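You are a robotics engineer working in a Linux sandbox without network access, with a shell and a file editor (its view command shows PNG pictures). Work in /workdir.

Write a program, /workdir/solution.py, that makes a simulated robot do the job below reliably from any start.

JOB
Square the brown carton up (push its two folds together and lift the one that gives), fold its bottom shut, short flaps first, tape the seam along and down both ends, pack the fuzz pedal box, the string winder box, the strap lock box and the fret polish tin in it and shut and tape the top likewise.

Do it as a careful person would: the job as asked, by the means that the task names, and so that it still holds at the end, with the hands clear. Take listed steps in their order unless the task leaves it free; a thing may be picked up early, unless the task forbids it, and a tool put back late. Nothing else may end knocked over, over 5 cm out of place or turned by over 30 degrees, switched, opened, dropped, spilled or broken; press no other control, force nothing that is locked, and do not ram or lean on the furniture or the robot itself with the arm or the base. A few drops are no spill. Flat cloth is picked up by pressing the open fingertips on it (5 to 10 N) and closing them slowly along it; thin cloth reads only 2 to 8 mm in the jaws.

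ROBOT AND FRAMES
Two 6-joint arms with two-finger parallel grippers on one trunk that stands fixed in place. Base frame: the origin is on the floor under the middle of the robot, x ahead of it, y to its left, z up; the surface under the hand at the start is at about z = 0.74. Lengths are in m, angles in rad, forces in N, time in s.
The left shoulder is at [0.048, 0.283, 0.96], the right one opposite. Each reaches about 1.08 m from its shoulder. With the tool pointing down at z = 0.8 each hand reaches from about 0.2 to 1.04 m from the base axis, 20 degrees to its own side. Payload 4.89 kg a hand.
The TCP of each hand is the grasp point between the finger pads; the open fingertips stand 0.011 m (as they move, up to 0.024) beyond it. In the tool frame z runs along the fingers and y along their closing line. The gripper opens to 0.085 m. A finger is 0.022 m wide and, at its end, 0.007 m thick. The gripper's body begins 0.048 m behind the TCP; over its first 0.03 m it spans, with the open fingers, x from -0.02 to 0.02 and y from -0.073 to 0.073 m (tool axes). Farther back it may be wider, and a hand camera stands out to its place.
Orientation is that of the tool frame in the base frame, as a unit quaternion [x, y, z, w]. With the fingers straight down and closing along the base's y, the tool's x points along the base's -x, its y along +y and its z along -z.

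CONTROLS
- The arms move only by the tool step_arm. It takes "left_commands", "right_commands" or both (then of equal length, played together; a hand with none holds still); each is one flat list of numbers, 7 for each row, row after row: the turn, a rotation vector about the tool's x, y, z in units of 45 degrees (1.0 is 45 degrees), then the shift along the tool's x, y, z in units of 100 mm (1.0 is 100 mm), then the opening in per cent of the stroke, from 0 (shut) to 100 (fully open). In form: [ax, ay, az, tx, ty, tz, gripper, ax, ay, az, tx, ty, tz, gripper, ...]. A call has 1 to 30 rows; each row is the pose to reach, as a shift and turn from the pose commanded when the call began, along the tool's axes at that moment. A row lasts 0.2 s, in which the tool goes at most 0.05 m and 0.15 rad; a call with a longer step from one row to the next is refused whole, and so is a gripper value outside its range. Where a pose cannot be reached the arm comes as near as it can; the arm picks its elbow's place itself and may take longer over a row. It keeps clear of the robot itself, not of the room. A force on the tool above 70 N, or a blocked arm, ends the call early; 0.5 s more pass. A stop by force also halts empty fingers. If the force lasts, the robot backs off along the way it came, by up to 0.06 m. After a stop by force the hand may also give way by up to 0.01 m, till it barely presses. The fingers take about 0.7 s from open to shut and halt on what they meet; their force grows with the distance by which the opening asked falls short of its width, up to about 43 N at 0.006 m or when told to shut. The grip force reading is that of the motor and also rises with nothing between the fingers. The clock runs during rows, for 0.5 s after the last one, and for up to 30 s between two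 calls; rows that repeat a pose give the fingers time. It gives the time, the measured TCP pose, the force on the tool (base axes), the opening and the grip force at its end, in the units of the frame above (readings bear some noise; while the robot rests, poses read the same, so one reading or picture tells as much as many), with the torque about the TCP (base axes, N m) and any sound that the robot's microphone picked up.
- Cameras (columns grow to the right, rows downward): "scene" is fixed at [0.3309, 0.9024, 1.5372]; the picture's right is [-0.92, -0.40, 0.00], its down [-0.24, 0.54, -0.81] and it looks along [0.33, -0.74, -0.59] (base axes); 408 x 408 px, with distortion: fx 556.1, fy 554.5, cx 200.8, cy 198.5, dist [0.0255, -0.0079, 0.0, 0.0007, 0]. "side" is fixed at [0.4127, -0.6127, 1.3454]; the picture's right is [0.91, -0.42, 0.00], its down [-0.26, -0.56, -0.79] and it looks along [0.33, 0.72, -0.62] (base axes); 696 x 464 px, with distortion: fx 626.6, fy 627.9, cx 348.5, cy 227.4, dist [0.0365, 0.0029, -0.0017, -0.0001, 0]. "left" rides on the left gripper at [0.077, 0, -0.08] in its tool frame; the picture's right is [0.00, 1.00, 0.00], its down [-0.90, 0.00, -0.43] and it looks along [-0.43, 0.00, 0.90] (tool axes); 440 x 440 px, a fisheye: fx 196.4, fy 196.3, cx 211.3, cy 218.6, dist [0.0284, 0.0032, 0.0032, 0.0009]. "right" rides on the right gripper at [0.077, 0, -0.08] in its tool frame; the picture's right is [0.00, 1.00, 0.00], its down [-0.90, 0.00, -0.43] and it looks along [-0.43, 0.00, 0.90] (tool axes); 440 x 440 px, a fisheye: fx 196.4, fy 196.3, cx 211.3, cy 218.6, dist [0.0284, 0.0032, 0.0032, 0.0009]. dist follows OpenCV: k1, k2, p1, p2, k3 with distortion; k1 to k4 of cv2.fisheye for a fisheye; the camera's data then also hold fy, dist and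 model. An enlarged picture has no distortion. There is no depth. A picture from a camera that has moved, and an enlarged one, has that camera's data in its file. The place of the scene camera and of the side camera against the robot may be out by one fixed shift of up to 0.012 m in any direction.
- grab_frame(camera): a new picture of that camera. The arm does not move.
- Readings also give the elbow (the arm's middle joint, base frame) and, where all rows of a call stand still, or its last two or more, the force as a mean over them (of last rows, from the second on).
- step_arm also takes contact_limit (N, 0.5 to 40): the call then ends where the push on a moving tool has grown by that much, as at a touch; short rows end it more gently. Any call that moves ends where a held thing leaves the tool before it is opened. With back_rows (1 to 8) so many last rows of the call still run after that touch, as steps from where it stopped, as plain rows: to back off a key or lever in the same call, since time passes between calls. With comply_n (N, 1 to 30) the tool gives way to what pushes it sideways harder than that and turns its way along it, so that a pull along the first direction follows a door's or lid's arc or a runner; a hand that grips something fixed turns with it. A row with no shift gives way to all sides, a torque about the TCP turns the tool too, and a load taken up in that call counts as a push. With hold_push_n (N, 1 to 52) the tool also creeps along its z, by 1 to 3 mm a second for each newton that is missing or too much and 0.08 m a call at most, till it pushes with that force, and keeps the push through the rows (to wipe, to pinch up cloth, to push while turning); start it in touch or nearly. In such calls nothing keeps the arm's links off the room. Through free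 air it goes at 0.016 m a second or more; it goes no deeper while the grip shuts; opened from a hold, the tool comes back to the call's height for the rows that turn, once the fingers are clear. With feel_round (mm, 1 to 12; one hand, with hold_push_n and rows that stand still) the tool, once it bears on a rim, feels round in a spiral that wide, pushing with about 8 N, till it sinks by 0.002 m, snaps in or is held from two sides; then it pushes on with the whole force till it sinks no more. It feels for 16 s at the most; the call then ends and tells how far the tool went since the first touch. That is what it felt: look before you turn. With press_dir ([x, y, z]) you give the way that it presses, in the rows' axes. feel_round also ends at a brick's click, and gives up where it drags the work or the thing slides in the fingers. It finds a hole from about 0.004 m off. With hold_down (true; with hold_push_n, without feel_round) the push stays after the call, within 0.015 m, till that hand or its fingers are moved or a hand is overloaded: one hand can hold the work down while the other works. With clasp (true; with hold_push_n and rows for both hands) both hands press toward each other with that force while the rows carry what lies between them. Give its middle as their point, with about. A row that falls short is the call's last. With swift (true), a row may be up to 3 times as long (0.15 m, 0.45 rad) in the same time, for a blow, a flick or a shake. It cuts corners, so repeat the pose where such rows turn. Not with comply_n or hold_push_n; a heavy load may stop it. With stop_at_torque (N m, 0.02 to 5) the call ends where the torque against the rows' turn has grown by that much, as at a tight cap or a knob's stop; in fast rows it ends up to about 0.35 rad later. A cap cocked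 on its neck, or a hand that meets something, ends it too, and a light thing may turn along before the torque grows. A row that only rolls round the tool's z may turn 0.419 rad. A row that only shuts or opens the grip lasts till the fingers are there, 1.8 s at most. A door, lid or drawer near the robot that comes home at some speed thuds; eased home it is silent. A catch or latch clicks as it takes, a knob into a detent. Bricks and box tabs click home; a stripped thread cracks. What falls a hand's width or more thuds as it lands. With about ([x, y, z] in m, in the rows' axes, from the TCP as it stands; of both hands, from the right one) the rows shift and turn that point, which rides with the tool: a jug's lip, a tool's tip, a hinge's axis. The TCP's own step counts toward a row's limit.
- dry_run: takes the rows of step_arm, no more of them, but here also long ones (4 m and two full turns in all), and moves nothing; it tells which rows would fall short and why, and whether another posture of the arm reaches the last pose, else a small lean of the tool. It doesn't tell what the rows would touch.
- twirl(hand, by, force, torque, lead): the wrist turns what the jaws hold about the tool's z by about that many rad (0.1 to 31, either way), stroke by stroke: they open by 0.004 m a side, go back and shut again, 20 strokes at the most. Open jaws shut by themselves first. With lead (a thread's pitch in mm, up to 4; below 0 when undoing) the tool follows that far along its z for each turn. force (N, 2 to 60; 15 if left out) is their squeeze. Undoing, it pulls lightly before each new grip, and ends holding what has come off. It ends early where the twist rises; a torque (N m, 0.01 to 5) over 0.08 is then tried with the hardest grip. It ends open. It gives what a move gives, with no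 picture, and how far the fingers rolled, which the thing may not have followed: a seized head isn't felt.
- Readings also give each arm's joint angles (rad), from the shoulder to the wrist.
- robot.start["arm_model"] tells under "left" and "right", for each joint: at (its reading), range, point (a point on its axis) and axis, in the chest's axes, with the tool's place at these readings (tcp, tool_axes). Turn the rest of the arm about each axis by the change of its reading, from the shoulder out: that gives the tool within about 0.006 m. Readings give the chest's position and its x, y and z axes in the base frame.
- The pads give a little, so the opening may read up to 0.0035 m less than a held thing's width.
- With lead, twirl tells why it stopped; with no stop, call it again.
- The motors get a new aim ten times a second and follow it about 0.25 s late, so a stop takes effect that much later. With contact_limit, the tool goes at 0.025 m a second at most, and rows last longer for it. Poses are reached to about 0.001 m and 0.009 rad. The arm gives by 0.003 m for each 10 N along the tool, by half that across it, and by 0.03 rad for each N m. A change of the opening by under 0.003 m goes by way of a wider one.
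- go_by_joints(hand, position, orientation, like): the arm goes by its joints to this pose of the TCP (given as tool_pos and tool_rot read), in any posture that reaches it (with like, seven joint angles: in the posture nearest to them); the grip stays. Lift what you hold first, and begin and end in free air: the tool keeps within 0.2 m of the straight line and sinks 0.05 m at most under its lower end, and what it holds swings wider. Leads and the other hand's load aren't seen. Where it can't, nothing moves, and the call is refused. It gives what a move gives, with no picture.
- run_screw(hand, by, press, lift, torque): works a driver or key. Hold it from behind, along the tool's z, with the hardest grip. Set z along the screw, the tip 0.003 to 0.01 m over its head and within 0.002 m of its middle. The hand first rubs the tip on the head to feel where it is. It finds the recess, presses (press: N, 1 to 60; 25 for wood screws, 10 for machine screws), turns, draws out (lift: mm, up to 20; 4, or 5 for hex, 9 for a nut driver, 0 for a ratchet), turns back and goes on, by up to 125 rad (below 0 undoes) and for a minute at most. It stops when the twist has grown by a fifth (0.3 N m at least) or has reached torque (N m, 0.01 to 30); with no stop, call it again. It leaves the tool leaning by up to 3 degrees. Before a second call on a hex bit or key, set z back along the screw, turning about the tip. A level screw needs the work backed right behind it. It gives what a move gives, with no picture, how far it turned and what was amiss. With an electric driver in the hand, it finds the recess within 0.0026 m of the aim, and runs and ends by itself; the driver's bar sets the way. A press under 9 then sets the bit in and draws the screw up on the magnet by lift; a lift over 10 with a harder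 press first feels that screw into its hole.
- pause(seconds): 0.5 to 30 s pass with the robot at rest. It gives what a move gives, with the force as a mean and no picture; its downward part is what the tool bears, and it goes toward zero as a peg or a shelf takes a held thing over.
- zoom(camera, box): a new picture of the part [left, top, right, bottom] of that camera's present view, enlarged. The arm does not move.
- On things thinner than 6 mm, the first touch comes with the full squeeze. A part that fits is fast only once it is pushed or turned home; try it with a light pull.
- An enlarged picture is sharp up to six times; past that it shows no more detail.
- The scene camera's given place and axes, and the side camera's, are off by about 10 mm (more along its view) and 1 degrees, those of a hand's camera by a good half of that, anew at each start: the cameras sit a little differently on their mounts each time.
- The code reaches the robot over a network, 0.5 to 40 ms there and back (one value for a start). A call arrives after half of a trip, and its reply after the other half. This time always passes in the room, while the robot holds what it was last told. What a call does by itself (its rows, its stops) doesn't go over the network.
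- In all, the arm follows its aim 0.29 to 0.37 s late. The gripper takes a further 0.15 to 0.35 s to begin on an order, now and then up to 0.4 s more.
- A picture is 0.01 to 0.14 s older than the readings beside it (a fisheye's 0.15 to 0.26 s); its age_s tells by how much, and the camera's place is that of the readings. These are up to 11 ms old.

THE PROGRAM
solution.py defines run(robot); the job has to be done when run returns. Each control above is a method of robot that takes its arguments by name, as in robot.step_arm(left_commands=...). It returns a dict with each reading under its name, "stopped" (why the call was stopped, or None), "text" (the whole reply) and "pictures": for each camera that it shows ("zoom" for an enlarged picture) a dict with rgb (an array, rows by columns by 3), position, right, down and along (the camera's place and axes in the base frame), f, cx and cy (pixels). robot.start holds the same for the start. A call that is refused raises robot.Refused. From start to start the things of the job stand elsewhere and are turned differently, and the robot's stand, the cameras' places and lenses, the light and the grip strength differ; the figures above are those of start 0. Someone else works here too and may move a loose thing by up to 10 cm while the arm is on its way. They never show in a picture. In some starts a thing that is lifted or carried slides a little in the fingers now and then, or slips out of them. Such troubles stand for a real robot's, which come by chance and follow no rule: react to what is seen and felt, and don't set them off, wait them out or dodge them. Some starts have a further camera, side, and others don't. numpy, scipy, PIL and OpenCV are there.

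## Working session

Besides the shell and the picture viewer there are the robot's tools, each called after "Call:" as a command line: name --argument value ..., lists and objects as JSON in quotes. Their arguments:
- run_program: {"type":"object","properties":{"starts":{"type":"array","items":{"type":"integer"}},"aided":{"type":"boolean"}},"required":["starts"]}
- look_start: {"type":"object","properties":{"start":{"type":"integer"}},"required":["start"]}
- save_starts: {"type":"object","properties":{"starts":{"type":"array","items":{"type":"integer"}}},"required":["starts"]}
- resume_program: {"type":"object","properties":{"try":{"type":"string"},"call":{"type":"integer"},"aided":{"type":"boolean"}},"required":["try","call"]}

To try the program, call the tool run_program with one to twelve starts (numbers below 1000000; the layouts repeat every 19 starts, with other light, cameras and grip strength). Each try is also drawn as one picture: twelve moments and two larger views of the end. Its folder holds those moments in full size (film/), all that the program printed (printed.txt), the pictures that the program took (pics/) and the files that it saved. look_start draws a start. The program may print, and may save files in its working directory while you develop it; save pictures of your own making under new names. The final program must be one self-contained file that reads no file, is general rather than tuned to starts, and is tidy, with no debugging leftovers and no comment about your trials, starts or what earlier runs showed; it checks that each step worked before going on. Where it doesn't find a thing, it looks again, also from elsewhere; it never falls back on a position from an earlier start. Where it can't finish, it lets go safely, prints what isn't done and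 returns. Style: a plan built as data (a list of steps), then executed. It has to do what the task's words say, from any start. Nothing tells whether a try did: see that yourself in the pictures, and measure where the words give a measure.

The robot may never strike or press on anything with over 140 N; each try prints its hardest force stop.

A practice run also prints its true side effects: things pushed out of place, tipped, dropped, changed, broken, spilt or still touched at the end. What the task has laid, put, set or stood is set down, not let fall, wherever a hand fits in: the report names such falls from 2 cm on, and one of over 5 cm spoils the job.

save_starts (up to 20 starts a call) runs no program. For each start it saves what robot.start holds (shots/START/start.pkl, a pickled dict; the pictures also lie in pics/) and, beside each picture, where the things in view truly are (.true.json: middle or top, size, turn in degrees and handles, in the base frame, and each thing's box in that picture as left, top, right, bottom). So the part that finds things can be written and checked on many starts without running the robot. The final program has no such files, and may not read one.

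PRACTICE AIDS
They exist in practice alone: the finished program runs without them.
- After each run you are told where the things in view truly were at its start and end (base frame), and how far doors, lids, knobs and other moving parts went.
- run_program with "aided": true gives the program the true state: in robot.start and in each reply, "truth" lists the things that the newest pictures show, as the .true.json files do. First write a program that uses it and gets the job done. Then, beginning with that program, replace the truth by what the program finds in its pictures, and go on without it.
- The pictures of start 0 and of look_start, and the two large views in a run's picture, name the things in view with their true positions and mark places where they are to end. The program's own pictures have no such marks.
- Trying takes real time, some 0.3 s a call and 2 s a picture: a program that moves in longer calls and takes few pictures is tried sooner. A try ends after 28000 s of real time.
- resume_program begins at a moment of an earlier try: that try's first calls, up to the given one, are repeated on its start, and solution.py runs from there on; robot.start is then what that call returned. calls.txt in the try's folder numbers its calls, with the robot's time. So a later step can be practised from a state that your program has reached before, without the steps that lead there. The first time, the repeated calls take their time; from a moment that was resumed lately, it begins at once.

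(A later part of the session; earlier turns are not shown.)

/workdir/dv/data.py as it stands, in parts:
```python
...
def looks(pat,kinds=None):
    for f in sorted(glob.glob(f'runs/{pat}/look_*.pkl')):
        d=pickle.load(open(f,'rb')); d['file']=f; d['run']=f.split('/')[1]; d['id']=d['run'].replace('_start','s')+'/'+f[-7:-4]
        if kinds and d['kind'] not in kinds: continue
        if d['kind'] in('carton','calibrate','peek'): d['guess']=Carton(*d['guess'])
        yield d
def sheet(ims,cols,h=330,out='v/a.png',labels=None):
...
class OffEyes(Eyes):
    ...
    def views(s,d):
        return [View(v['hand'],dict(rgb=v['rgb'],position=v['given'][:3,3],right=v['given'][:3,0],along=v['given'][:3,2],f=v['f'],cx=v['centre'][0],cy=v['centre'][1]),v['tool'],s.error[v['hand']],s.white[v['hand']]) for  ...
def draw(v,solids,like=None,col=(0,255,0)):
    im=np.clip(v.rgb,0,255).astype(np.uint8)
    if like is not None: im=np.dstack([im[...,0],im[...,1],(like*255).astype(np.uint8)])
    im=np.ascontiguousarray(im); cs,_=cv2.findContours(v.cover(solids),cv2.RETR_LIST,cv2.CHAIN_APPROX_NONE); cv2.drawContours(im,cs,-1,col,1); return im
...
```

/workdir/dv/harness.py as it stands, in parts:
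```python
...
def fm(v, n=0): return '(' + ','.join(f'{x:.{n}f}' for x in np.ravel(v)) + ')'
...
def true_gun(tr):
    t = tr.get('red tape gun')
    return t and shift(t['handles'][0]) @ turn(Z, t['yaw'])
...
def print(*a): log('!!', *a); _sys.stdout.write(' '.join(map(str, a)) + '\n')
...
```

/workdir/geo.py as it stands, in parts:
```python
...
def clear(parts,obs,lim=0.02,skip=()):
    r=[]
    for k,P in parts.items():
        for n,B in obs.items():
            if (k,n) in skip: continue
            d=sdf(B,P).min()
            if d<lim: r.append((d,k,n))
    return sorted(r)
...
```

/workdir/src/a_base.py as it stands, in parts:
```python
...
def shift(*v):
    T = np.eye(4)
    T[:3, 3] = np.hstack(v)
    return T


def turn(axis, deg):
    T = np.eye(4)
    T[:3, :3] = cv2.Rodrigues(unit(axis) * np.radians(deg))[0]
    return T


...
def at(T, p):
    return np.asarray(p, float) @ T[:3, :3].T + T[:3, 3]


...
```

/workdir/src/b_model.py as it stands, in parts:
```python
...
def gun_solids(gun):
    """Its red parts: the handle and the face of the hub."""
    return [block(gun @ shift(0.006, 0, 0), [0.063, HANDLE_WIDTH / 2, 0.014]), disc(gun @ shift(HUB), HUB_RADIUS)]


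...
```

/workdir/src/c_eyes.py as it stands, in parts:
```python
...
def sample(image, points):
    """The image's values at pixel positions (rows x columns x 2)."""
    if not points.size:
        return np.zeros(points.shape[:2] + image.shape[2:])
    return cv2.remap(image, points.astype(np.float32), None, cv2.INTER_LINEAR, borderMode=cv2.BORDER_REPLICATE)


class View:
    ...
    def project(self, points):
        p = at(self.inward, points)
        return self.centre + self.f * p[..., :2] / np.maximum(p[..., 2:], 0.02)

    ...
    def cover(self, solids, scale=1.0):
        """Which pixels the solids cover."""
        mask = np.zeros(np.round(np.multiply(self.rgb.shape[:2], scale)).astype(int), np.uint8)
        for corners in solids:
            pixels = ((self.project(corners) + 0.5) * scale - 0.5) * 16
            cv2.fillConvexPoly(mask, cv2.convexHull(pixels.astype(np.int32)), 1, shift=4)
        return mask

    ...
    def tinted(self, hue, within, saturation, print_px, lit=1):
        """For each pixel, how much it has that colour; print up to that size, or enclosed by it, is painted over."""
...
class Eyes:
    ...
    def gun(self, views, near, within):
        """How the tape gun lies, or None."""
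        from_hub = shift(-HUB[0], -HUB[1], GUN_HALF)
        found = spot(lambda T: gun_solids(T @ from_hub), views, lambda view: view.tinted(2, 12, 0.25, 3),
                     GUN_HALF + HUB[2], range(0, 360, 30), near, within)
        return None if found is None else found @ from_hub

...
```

View /workdir/v/a.png

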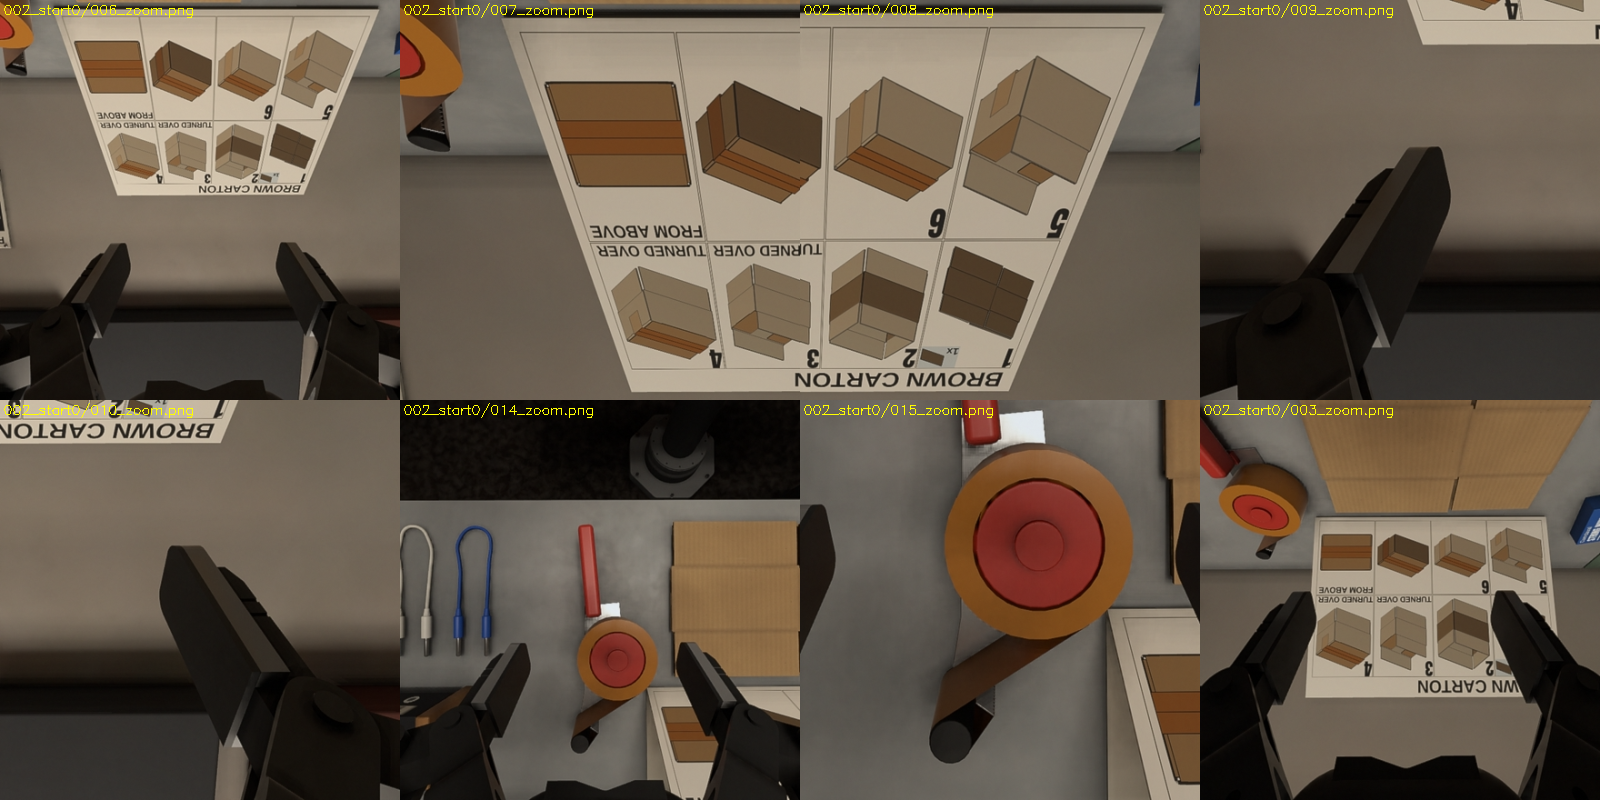

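```bash
cd /workdir && cat > dv/x15.py <<'E'
exec(open('/workdir/dv/data.py').read())
ims=[];L=[]
for d in looks('051_start17',['gun']):
    t=d['truth'].get('red tape gun'); print(d['id'],t)
    if t['tilt']>90: ims.append(d['views'][-1]['rgb']); L.append(d['id'])
sheet(ims,3,440,labels=L)
E
python3 dv/x15.py; grep -n -B6 -A3 "held thing left" runs/051_start17/log.txt | grep -A4 -B6 "right hand" | cut -c1-160 | head -30; grep -h "gun torque" runs/05[012]*/log.txt | sort | uniq -c | sort -k4 | awk '{printf "%s ",$4}'
```

```text
051s17/108 {'name': 'red tape gun', 'centre': [0.91, -0.606, 0.769], 'size': [0.307, 0.125, 0.058], 'yaw': 5.0, 'tilt': 0, 'foot_top_z': [0.74, 0.798], 'handles': [[0.818, -0.632, 0.769]]}
051s17/338 {'name': 'red tape gun', 'centre': [0.918, -0.607, 0.769], 'size': [0.307, 0.125, 0.058], 'yaw': 6.0, 'tilt': 0, 'foot_top_z': [0.74, 0.798], 'handles': [[0.827, -0.634, 0.769]]}
051s17/358 {'name': 'red tape gun', 'centre': [0.928, -0.725, 0.767], 'size': [0.307, 0.125, 0.058], 'yaw': 12.0, 'tilt': 176, 'foot_top_z': [0.727, 0.808], 'handles': [[0.833, -0.727, 0.761]]}
051s17/360 {'name': 'red tape gun', 'centre': [0.928, -0.725, 0.767], 'size': [0.307, 0.125, 0.058], 'yaw': 12.0, 'tilt': 176, 'foot_top_z': [0.727, 0.808], 'handles': [[0.833, -0.727, 0.761]]}
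051s17/362 {'name': 'red tape gun', 'centre': [0.928, -0.725, 0.767], 'size': [0.307, 0.125, 0.058], 'yaw': 12.0, 'tilt': 176, 'foot_top_z': [0.727, 0.808], 'handles': [[0.833, -0.727, 0.761]]}
421-== 28 tape the top (1864 s)
422-[343] tape:368 l(711,-292,940) F(0.0,-0.2,-0.1) g58
423-[344] tape:369 l(709,-290,872) F(2.4,-0.5,6.8) g58
424-[345] tape:370 l(709,-290,865) F(1.4,0.2,20.4) g60
425-[346] tape:372 r(858,-598,1036) F(0.9,0.2,0.6) g0
426-    >> heard: thud
427:    >> stopped in row 11 (right hand): the held thing left the tool; the commanded pose is now the measured one
428-!! tape the top: what the right hand held slipped out
429-[347] let_go:87 l(687,-284,883) F(-1.1,0.1,2.6) g59 r(833,-606,1062) F(0.7,0.4,0.4) g0
430:    >> stopped in row 4 (left hand): the held thing left the tool; the commanded pose is now the measured one
431-[348] let_go:87 l(688,-283,899) F(-0.9,0.2,0.8) g59 r(831,-606,1065) F(1.0,0.0,0.6) g0
432-[349] let_go:87 l(688,-283,899) F(-0.3,0.1,0.2) g56 r(831,-606,1065) F(0.3,0.2,0.3) g0
(-0.04,0.35,0.03) (-0.05,0.39,-0.03) (-0.05,0.39,-0.04) (-0.05,0.42,0.00) (-0.06,0.40,0.02) (-0.07,0.35,-0.04) (-0.07,0.36,-0.03) (-0.07,0.38,-0.05) (-0.07,0.38,0.01) (-0.07,0.39,0.01) (-0.07,0.40,-0.01) (-0.08,0.33,0.00) (-0.08,0.35,-0.04) (-0.08,0.40,0.02) (-0.08,0.43,-0.02) (-0.09,0.34,0.00) (-0.09,0.36,-0.01) (-0.09,0.37,-0.01) (-0.09,0.37,0.00) (-0.09,0.37,0.01) (-0.09,0.38,0.01) (-0.09,0.39,0.01) (-0.09,0.40,0.02) (-0.10,0.35,0.01) (-0.10,0.36,-0.01) (-0.10,0.37,-0.02) (-0.10,0.37,0.00) (-0.10,0.38,-0.02) (-0.10,0.39,0.01) (-0.11,0.33,-0.02) (-0.11,0.35,0.02) (-0.11,0.37,-0.01) (-0.11,0.37,0.00) (-0.11,0.39,0.01) (-0.11,0.40,0.02) (-0.12,0.37,0.04) (-0.12,0.38,-0.01) (-0.12,0.38,0.00) (-0.12,0.40,-0.01) (-0.13,0.36,0.04) (-0.14,0.10,-0.04) 
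```

View /workdir/v/a.png

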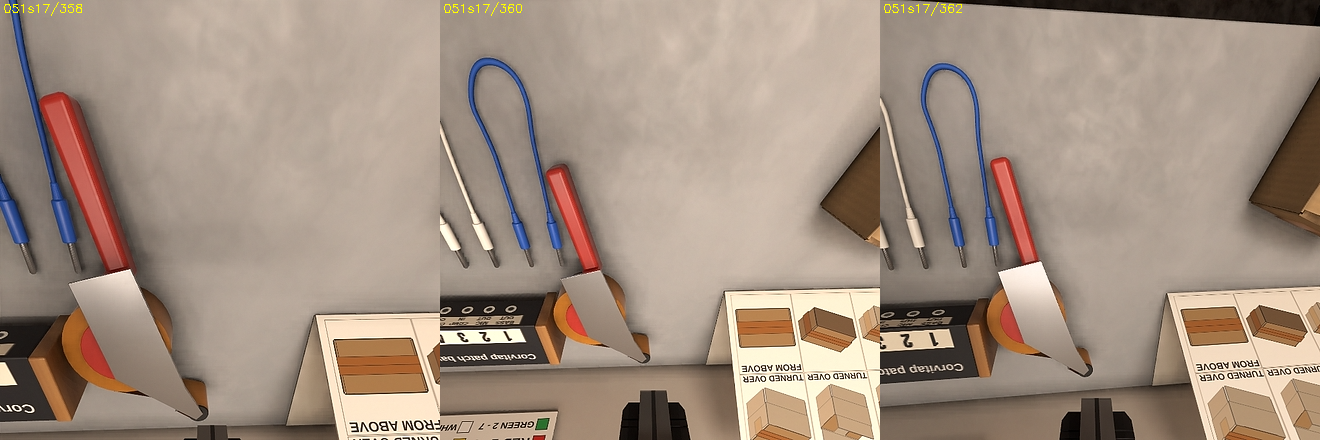

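```bash
cd /workdir && grep -l "gun torque (-0.14,0.10" runs/05[012]*/log.txt; f=$(grep -l "gun torque (-0.14,0.10" runs/05[012]*/log.txt); grep -B8 -A42 "gun torque (-0.14,0.10" $f | cut -c1-150; echo; grep -h "settle" runs/05[012]*/log.txt | awk '{printf "%s ",$2}' | sed 's/-\?0\.0,\?//g'
```

```text
runs/052_start31/log.txt
== 27 take the tape gun for the top (2234 s)
[406] take_g:316 l(693,43,1065) F(-0.1,0.2,-0.1) g0 r(795,-614,992) F(0.3,-0.3,0.0) g0
      spot 0.69 2
   SEEN gun (733,-597) y-4 err(-1.9,-0.5) +0.3
[408] take_g:324 r(714,-597,820) F(0.3,0.0,0.3) g68
[409] take_g:325 r(762,-599,771) F(-0.3,0.2,-0.5) g68
[410] take_g:326 r(762,-599,771) F(-0.2,-0.3,0.5) g22
[411] take_g:327 r(762,-599,830) F(0.0,0.2,-2.7) g22
      gun torque (-0.14,0.10,-0.04)
== 28 tape the top (2267 s)
[412] tape:369 l(693,-244,940) F(-0.2,0.1,0.0) g58
[413] tape:370 l(693,-246,871) F(0.6,0.8,8.9) g59
[414] tape:371 l(693,-245,865) F(0.5,0.0,20.4) g60
[415] tape:373 r(762,-599,947) F(-0.8,0.5,0.1) g0
    >> stopped in row 6 (right hand): the held thing left the tool; the commanded pose is now the measured one
!! tape the top: what the right hand held slipped out
[416] let_go:88 l(673,-238,882) F(-2.2,0.0,4.0) g57 r(737,-599,970) F(-1.0,0.2,0.3) g0
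    >> stopped in row 4 (left hand): the held thing left the tool; the commanded pose is now the measured one
[417] let_go:88 l(672,-237,897) F(-0.1,0.4,0.2) g58 r(734,-598,975) F(-0.8,-0.8,0.5) g0
[418] let_go:88 l(672,-237,897) F(-0.2,-0.1,0.5) g58 r(734,-598,975) F(0.2,-0.2,0.2) g0
[419] let_go:90 l(725,-106,1063) F(-0.2,0.0,-0.2) g58 r(723,-430,1064) F(-0.2,0.2,0.0) g0
[420] inspec:65 l(724,-107,1064) F(0.1,0.1,-0.1) g58
   SEEN 0.72 bottom 738,-264 y-22.3 s-0.1 f(88,88,53,90)  err(+0.8,-0.8) y-0.0 s+0.0 true f(87,87,52,51) rms0.3 tilt90 
      taped ..........................
[422] is_tap:414 l(559,-190,1024) F(-0.1,0.1,0.2) g58 r(683,-574,1065) F(-0.3,-0.1,-0.2) g0
      taped .......######.............
[424] let_go:88 l(536,-185,1055) F(0.2,0.4,0.6) g58 r(673,-591,1099) F(-0.3,-0.3,-0.3) g0
[425] let_go:90 l(710,-103,1064) F(0.1,-0.1,0.1) g58 r(713,-425,1065) F(0.1,0.1,0.1) g0
[426] take_g:316 l(683,47,1064) F(-0.1,0.2,0.0) g58 r(796,-615,991) F(0.0,-0.3,0.0) g0
      spot 0.47 2
   SEEN gun (667,-571) y-17 err(-4.1,0.6) +0.7
[428] take_g:324 r(647,-565,820) F(0.5,-0.1,0.0) g68
[429] take_g:325 r(697,-580,771) F(0.0,-0.4,-0.2) g68
[430] take_g:326 r(697,-580,771) F(-0.1,0.1,0.1) g22
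[431] take_g:327 r(697,-580,831) F(-0.1,-0.1,-4.2) g22
      gun torque (-0.11,0.39,0.01)
[432] tape:369 l(681,-241,941) F(-0.1,0.1,-0.3) g58
[433] tape:370 l(681,-242,872) F(1.5,-0.9,8.0) g58
[434] tape:371 l(681,-242,865) F(0.4,0.5,20.1) g60
[435] tape:373 r(849,-311,1102) F(0.1,0.6,-4.4) g22
[436] tape:373 r(845,-310,1002) F(0.2,0.1,-4.2) g22
[437] tape:375 r(827,-303,1002) F(0.7,0.3,-4.6) g22
    >> touch
      settle (-2.8,-0.0,-0.0)
[438] roll:349 r(824,-302,1001) F(5.2,-2.2,-3.6) g22
    >> heard: rip, snap, rip
      roller (115.6,-0.6,-50.2)
[439] roll:349 r(818,-299,1038) F(4.2,-1.7,-4.7) g22
    >> heard: snap, rip, rip
      roller (115.0,-0.7,-13.1)
[440] tape:382 r(791,-288,1064) F(1.8,-0.6,3.5) g22

(-0.2,) (1.8) (-1.0,) (2.6) (-1.4,) (1.3) (1.6,) (-0.3) (0.9,) (6.7) (0.7,) (3.3) (-0.9,) (3.7) (0.9,) (0.7) (-0.7,) (1.1) (0.1,) (1.3) (-0.7,) (1.6) (-0.2,) (0.9) (0.4,) (1.6) (-1.2,) (2.5) (-0.9,) (1.6) () (1.3) (-1.4,) (3.0) (-0.6,) (2.6) (-0.9,) (2.3) (1.7,) (0.1) (0.1,) (1.3) (0.8,) (2.1) (0.5,) (1.9) (1.6,) (2.6) (-1.2,) (1.8) (-0.8,) (1.1) (-0.3,) (5.7) (-0.9,) (4.4) (-0.9,) (2.1) (0.7,) (1.3) (-0.4,) (3.0) (-2.5,) (6.6) (-2.6,) (1.9) (-2.8,) (2.7) (-1.3,) (2.3) (-0.6,) (3.1) (1.0,) (1.6) (-0.1,) (-2.2) (-0.5,) (2.1) 
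```

```bash
cd /workdir && grep -h "SEEN gun\|SEEN bench" runs/052_start37/log.txt | cut -c1-120; sed -n '/== 10 /,/== 13 /p' runs/051_start12/log.txt | grep -v "spot\|inspec" | cut -c1-130 | head -75; echo; for f in runs/05[012]*/log.txt; do grep -A1 "put_gu:33[56]" $f | grep -B1 touch | grep -o "r([0-9,-]*)" | sed 's/.*,//; s/)//' | tr '\n' ' '; done; echo; for f in runs/05[012]*/log.txt; do grep -B1 "SEEN gun" $f | grep spot | awk '{printf "%s ",$2}'; done
```

```text
   SEEN bench 0.6420000000000002 side 801,-52 y-8.1 s88.0 f(0,0,0,0) gun (760,-473) y16 fuzz NONE strinNONE strapNONE fr
   SEEN gun (764,-468) y18 err(-1.2,-0.9) +0.5
   SEEN gun (761,-471) y18 err(-0.7,-0.5) +0.3
   SEEN bench 0.6420000000000002 bottom 754,-139 y1.3 s1.8 f(7,-0,2,2) gun (761,-471) y18 err(2.3,0.5) +0.3 fuzz (745,16
   SEEN gun (757,-473) y19 err(-1.5,-1.2) +0.6
== 10 take the tape gun for the bottom (598 s)
[105] take_g:315 l(676,61,1133) F(0.3,-0.1,0.2) g0 r(783,-601,990) F(0.2,-0.2,-0.2) g0
   SEEN gun (729,-598) y-4 err(-0.2,-0.8) +1.2
[107] take_g:323 r(710,-596,819) F(0.1,-0.2,-0.1) g68
[108] take_g:324 r(759,-600,772) F(0.3,0.3,0.3) g68
[109] take_g:325 r(759,-600,772) F(-0.1,-0.3,0.5) g22
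[110] take_g:326 r(758,-599,832) F(0.2,0.1,-3.9) g22
      gun torque (-0.09,0.37,0.00)
== 11 tape the bottom (630 s)
[111] tape:368 l(679,-220,1011) F(-0.1,0.2,-0.2) g58
[112] tape:369 l(678,-220,940) F(0.5,0.0,10.2) g59
[113] tape:370 l(678,-220,934) F(1.9,-0.5,21.0) g61
[114] tape:372 r(835,-311,1172) F(0.1,-0.3,-4.9) g22
[115] tape:372 r(831,-307,1073) F(0.1,-0.1,-4.4) g22
[116] tape:374 r(817,-300,1072) F(1.3,-0.3,-3.6) g22
    >> touch
      settle (-0.2,-0.0,-0.0)
[117] roll:348 r(814,-298,1070) F(4.3,-2.6,-3.5) g22
    >> heard: rip
      roller (115.0,-0.6,-50.1)
[118] roll:348 r(808,-295,1106) F(4.1,-2.5,-4.6) g22
    >> heard: rip, rip
      roller (114.4,-1.8,-13.8)
[119] tape:380 r(782,-281,1132) F(0.5,-0.4,2.4) g22
    >> heard: rip
[120] roll:348 r(781,-281,1131) F(0.9,-0.2,4.5) g22
      roller (92.8,-0.4,12.6)
[121] roll:348 r(788,-284,1134) F(1.1,-0.2,4.5) g22
    >> heard: rip
      roller (50.8,-0.1,13.1)
[122] roll:348 r(761,-269,1132) F(0.2,-0.0,2.9) g22
    >> heard: rip, rip
      roller (0.3,-0.3,12.9)
      settle (0.0,0.0,0.9)
[123] tape:388 l(672,-219,941) F(0.4,0.4,0.0) g58
    >> stopped in row 4 (left hand): the held thing left the tool; the commanded pose is now the measured one
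[124] tape:388 l(668,-219,970) F(0.3,-0.2,-0.1) g58
[125] tape:388 l(668,-219,970) F(0.1,0.2,-0.0) g58
[126] tape:389 l(762,-190,950) F(-0.1,-0.1,-0.1) g0
[127] tape:390 l(763,-190,939) F(-0.4,0.2,0.5) g0
[128] tape:391 l(763,-190,938) F(-3.2,2.8,20.6) g0
[129] roll:348 r(684,-226,1134) F(1.2,0.2,5.3) g22
    >> heard: rip
      roller (-49.2,1.0,12.2)
[130] roll:348 r(596,-177,1124) F(0.9,-0.6,4.7) g22
      roller (-91.3,1.7,11.6)
[131] tape:394 r(498,-122,1048) F(0.2,0.6,-4.9) g22
    >> heard: snap
[132] roll:348 r(502,-124,1051) F(-4.8,2.9,-3.8) g22
      roller (-115.4,0.6,-11.3)
[133] roll:348 r(502,-124,1004) F(-5.4,2.8,-3.7) g22
    >> heard: rip
      roller (-115.5,0.8,-58.1)
[134] tape:401 r(520,-134,1022) F(-2.0,1.1,-4.3) g22
[135] tape:404 r(524,-138,1168) F(0.2,-0.3,-4.1) g22
    >> heard: snap
[136] tape:405 l(763,-170,973) F(-0.1,-0.1,-0.0) g0 r(526,-288,1167) F(0.0,-0.0,-4.2) g22
   SEEN 0.71 flaps 731,-246 y-28.7 s-0.1 f(90,90,90,90)  err(-0.8,+0.1) y-0.0 s-0.5 true f(90,90,90,90) rms0.5 tilt90 
      taped ........############..####
[140] is_tap:412 l(556,-170,1093) F(0.1,0.2,-0.0) g0 r(673,-557,1133) F(0.2,-0.1,-4.0) g22
[141] is_tap:412 l(556,-170,1093) F(0.1,0.1,-0.1) g0 r(673,-557,1133) F(-0.3,-0.1,-4.5) g22
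      taped ........############..####
[143] let_go:78 r(673,-558,1212) F(-0.6,0.1,-4.6) g22
[144] put_gu:334 r(757,-599,800) F(0.2,-0.1,-4.5) g22
[145] put_gu:335 r(758,-600,789) F(0.3,0.0,-2.0) g22
    >> touch
[146] put_gu:336 r(758,-600,788) F(0.3,-0.1,-0.2) g60
[147] put_gu:337 r(709,-596,838) F(-0.3,0.3,0.0) g60
[148] let_go:87 l(533,-164,1125) F(0.6,-0.3,1.0) g0 r(681,-594,866) F(0.0,-0.2,0.5) g60
[149] let_go:89 l(705,-84,1133) F(0.5,-0.0,0.2) g0 r(711,-409,1134) F(0.1,0.3,0.2) g60
[150] take_g:315 l(675,64,1134) F(0.1,0.1,0.1) g0 r(793,-614,990) F(0.2,0.2,-0.4) g60
   SEEN gun (733,-607) y-1 err(-0.8,-1.1) +1.4
[152] take_g:323 r(714,-606,820) F(-0.1,0.0,-0.1) g69
[153] take_g:324 r(762,-608,771) F(0.4,-0.4,0.0) g69
[154] take_g:325 r(762,-608,771) F(-0.0,-0.0,0.5) g22

778 772 770 770 789 772 770 773 774 773 772 771 772 770 773 774 773 778 770 778 777 774 770 770 774 774 784 770 770 784 772 775 
0.86 0.82 0.74 0.87 0.90 0.73 0.89 0.93 0.82 0.89 0.87 0.94 0.82 0.84 0.93 0.90 0.92 0.93 0.88 0.89 0.00 0.07 0.05 0.94 0.85 0.93 0.92 0.92 0.93 0.76 0.82 0.86 0.85 0.63 0.93 0.89 0.67 0.67 0.69 0.47 0.92 0.87 0.93 0.91 0.93 
```

```bash
cd /workdir && cat > dv/x16.py <<'E'
exec(open('/workdir/dv/data.py').read())
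ims=[];L=[]
for d in looks('052_start*',['gun']):
    e=OffEyes(d); v=e.views(d)[-1]; T=true_gun(d['truth']); NOTES.clear()
    G=e.gun([v],at(T,[.07,0,0]),.3); w=float(NOTES[0].split()[1])
    if w<.68:
        like=v.tinted(2,12,.25,3); hsv=cv2.cvtColor(v.rgb,cv2.COLOR_RGB2HSV); 
        print(d['id'],w,[fm(np.percentile(hsv[v.cover([s])>0],[10,50,90],axis=0).T,2) for s in gun_solids(T)])
        ims+=[draw(v,gun_solids(G)),(like*255).astype(np.uint8)]; L+=[d['id'],'']
sheet(ims,4,300,labels=L)
E
python3 dv/x16.py
```

```text
052s26/116 0.63 ['(2.32,3.10,4.27,0.29,0.52,0.72,108.98,161.63,201.55)', '(3.25,3.66,7.09,0.67,0.70,0.73,143.23,174.18,183.00)']
052s31/106 0.67 ['(2.70,3.34,4.33,0.32,0.52,0.72,125.97,183.47,226.92)', '(3.43,3.77,6.66,0.68,0.70,0.73,170.76,208.62,215.89)']
052s31/150 0.67 ['(2.62,3.31,4.23,0.33,0.54,0.72,128.45,186.68,235.89)', '(3.45,3.76,7.57,0.68,0.70,0.72,176.30,215.82,224.90)']
052s31/427 0.47 ['(2.80,3.42,4.51,0.25,0.40,0.73,116.79,202.34,232.21)', '(2.89,3.30,7.33,0.61,0.64,0.68,157.25,187.58,203.83)']
```

View /workdir/v/a.png

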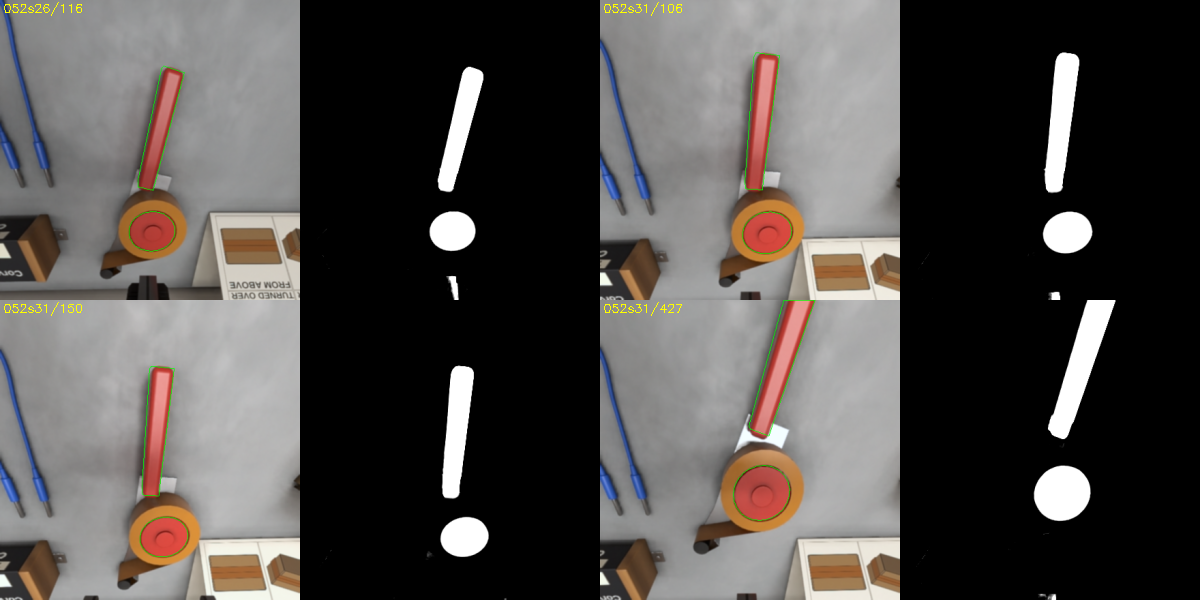

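```bash
cd /workdir && cat > dv/x17.py <<'E'
exec(open('/workdir/dv/data.py').read())
ims=[]
def rect(v,F,k=1600):
    P=np.stack(np.meshgrid(np.arange(-.08,.27,1/k),np.arange(.09,-.06,-1/k)),-1); P=np.dstack([P,np.zeros(P.shape[:2])])
    im=np.ascontiguousarray(np.clip(sample(v.rgb,v.project(at(F,P))),0,255).astype(np.uint8))
    for x in np.arange(-.08,.27,.02):
        for y in np.arange(-.06,.09,.02): cv2.circle(im,(int((x+.08)*k),int((.09-y)*k)),1+(abs(x)<1e-6)+(abs(y)<1e-6),(0,255,0),-1)
    return im
for d in looks('051_start17',['gun']):
    t=d['truth'].get('red tape gun')
    if t['tilt']>90 and len(ims)<4:
        e=OffEyes(d); v=e.views(d)[-1]; G=shift(*t['handles'][0][:2],.769)@turn(Z,t['yaw'])@turn(X,180)
        ims+=[rect(v,G@shift(0,0,-.024)),rect(v,G@shift(0,0,-.005))]
sheet(ims,2,240)
E
python3 dv/x17.py; sed -n '/== 11 /,/== 12 /p' runs/052_start31/log.txt | grep -v "spot\|inspec" | cut -c1-110 | head -50 | grep -v "tape:39\|tape:36\|held thing"
```

```text
== 11 tape the bottom (736 s)
[112] tape:370 l(691,-245,941) F(-0.7,-0.3,9.8) g58
[113] tape:371 l(691,-245,934) F(-0.5,1.2,20.2) g60
[114] tape:373 r(852,-327,1170) F(0.7,0.0,-3.8) g22
[115] tape:373 r(849,-325,1070) F(-0.0,-0.1,-4.4) g22
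[116] tape:375 r(832,-317,1071) F(1.4,-0.4,-5.6) g22
    >> touch
      settle (-2.5,-0.0,-0.0)
[117] roll:349 r(829,-316,1071) F(4.7,-2.5,-2.9) g22
      roller (114.9,0.3,-49.8)
[118] roll:349 r(823,-312,1106) F(3.4,-1.8,-4.0) g22
      roller (114.2,0.8,-13.6)
[119] tape:382 r(798,-301,1132) F(5.5,-2.3,-0.2) g22
[120] roll:349 r(797,-301,1131) F(5.7,-2.6,3.0) g22
      roller (103.0,0.7,13.8)
[121] roll:349 r(802,-303,1140) F(2.6,-1.6,18.7) g22
    >> heard: rip
      roller (58.7,2.2,18.3)
[122] roll:349 r(774,-289,1137) F(0.6,-0.2,3.3) g22
    >> heard: rip
      roller (2.4,0.6,18.6)
      settle (0.0,0.0,6.6)
[129] roll:349 r(694,-250,1140) F(1.2,-0.2,5.1) g22
    >> heard: rip, rip, rip
      roller (-48.5,0.8,11.7)
[130] roll:349 r(603,-205,1128) F(0.8,0.2,5.0) g22
    >> heard: rip, rip, rip
      roller (-91.3,1.2,10.4)
[132] roll:349 r(506,-155,1054) F(-4.7,2.3,-4.2) g22
    >> heard: rip
      roller (-116.8,1.8,-12.4)
[133] roll:349 r(507,-155,1008) F(-5.2,2.8,-3.4) g22
    >> heard: rip, rip
      roller (-116.4,2.4,-59.4)
[134] tape:403 r(525,-165,1026) F(-1.9,1.2,-4.2) g22
[135] tape:403 r(536,-170,1034) F(-1.9,1.0,-4.3) g22
[136] tape:403 r(544,-174,1041) F(-3.0,1.7,-3.5) g22
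    >> heard: snap
[137] tape:406 r(529,-167,1174) F(-0.2,0.2,-3.7) g22
[138] tape:407 l(773,-191,973) F(0.1,0.0,-0.2) g0 r(529,-317,1171) F(-0.1,0.0,-4.1) g22
   SEEN 0.66 flaps 744,-270 y-26.2 s-0.3 f(90,90,90,90)  err(+0.2,-0.8) y-0.1 s-0.6 true f(90,90,90,90) rms0.5
```

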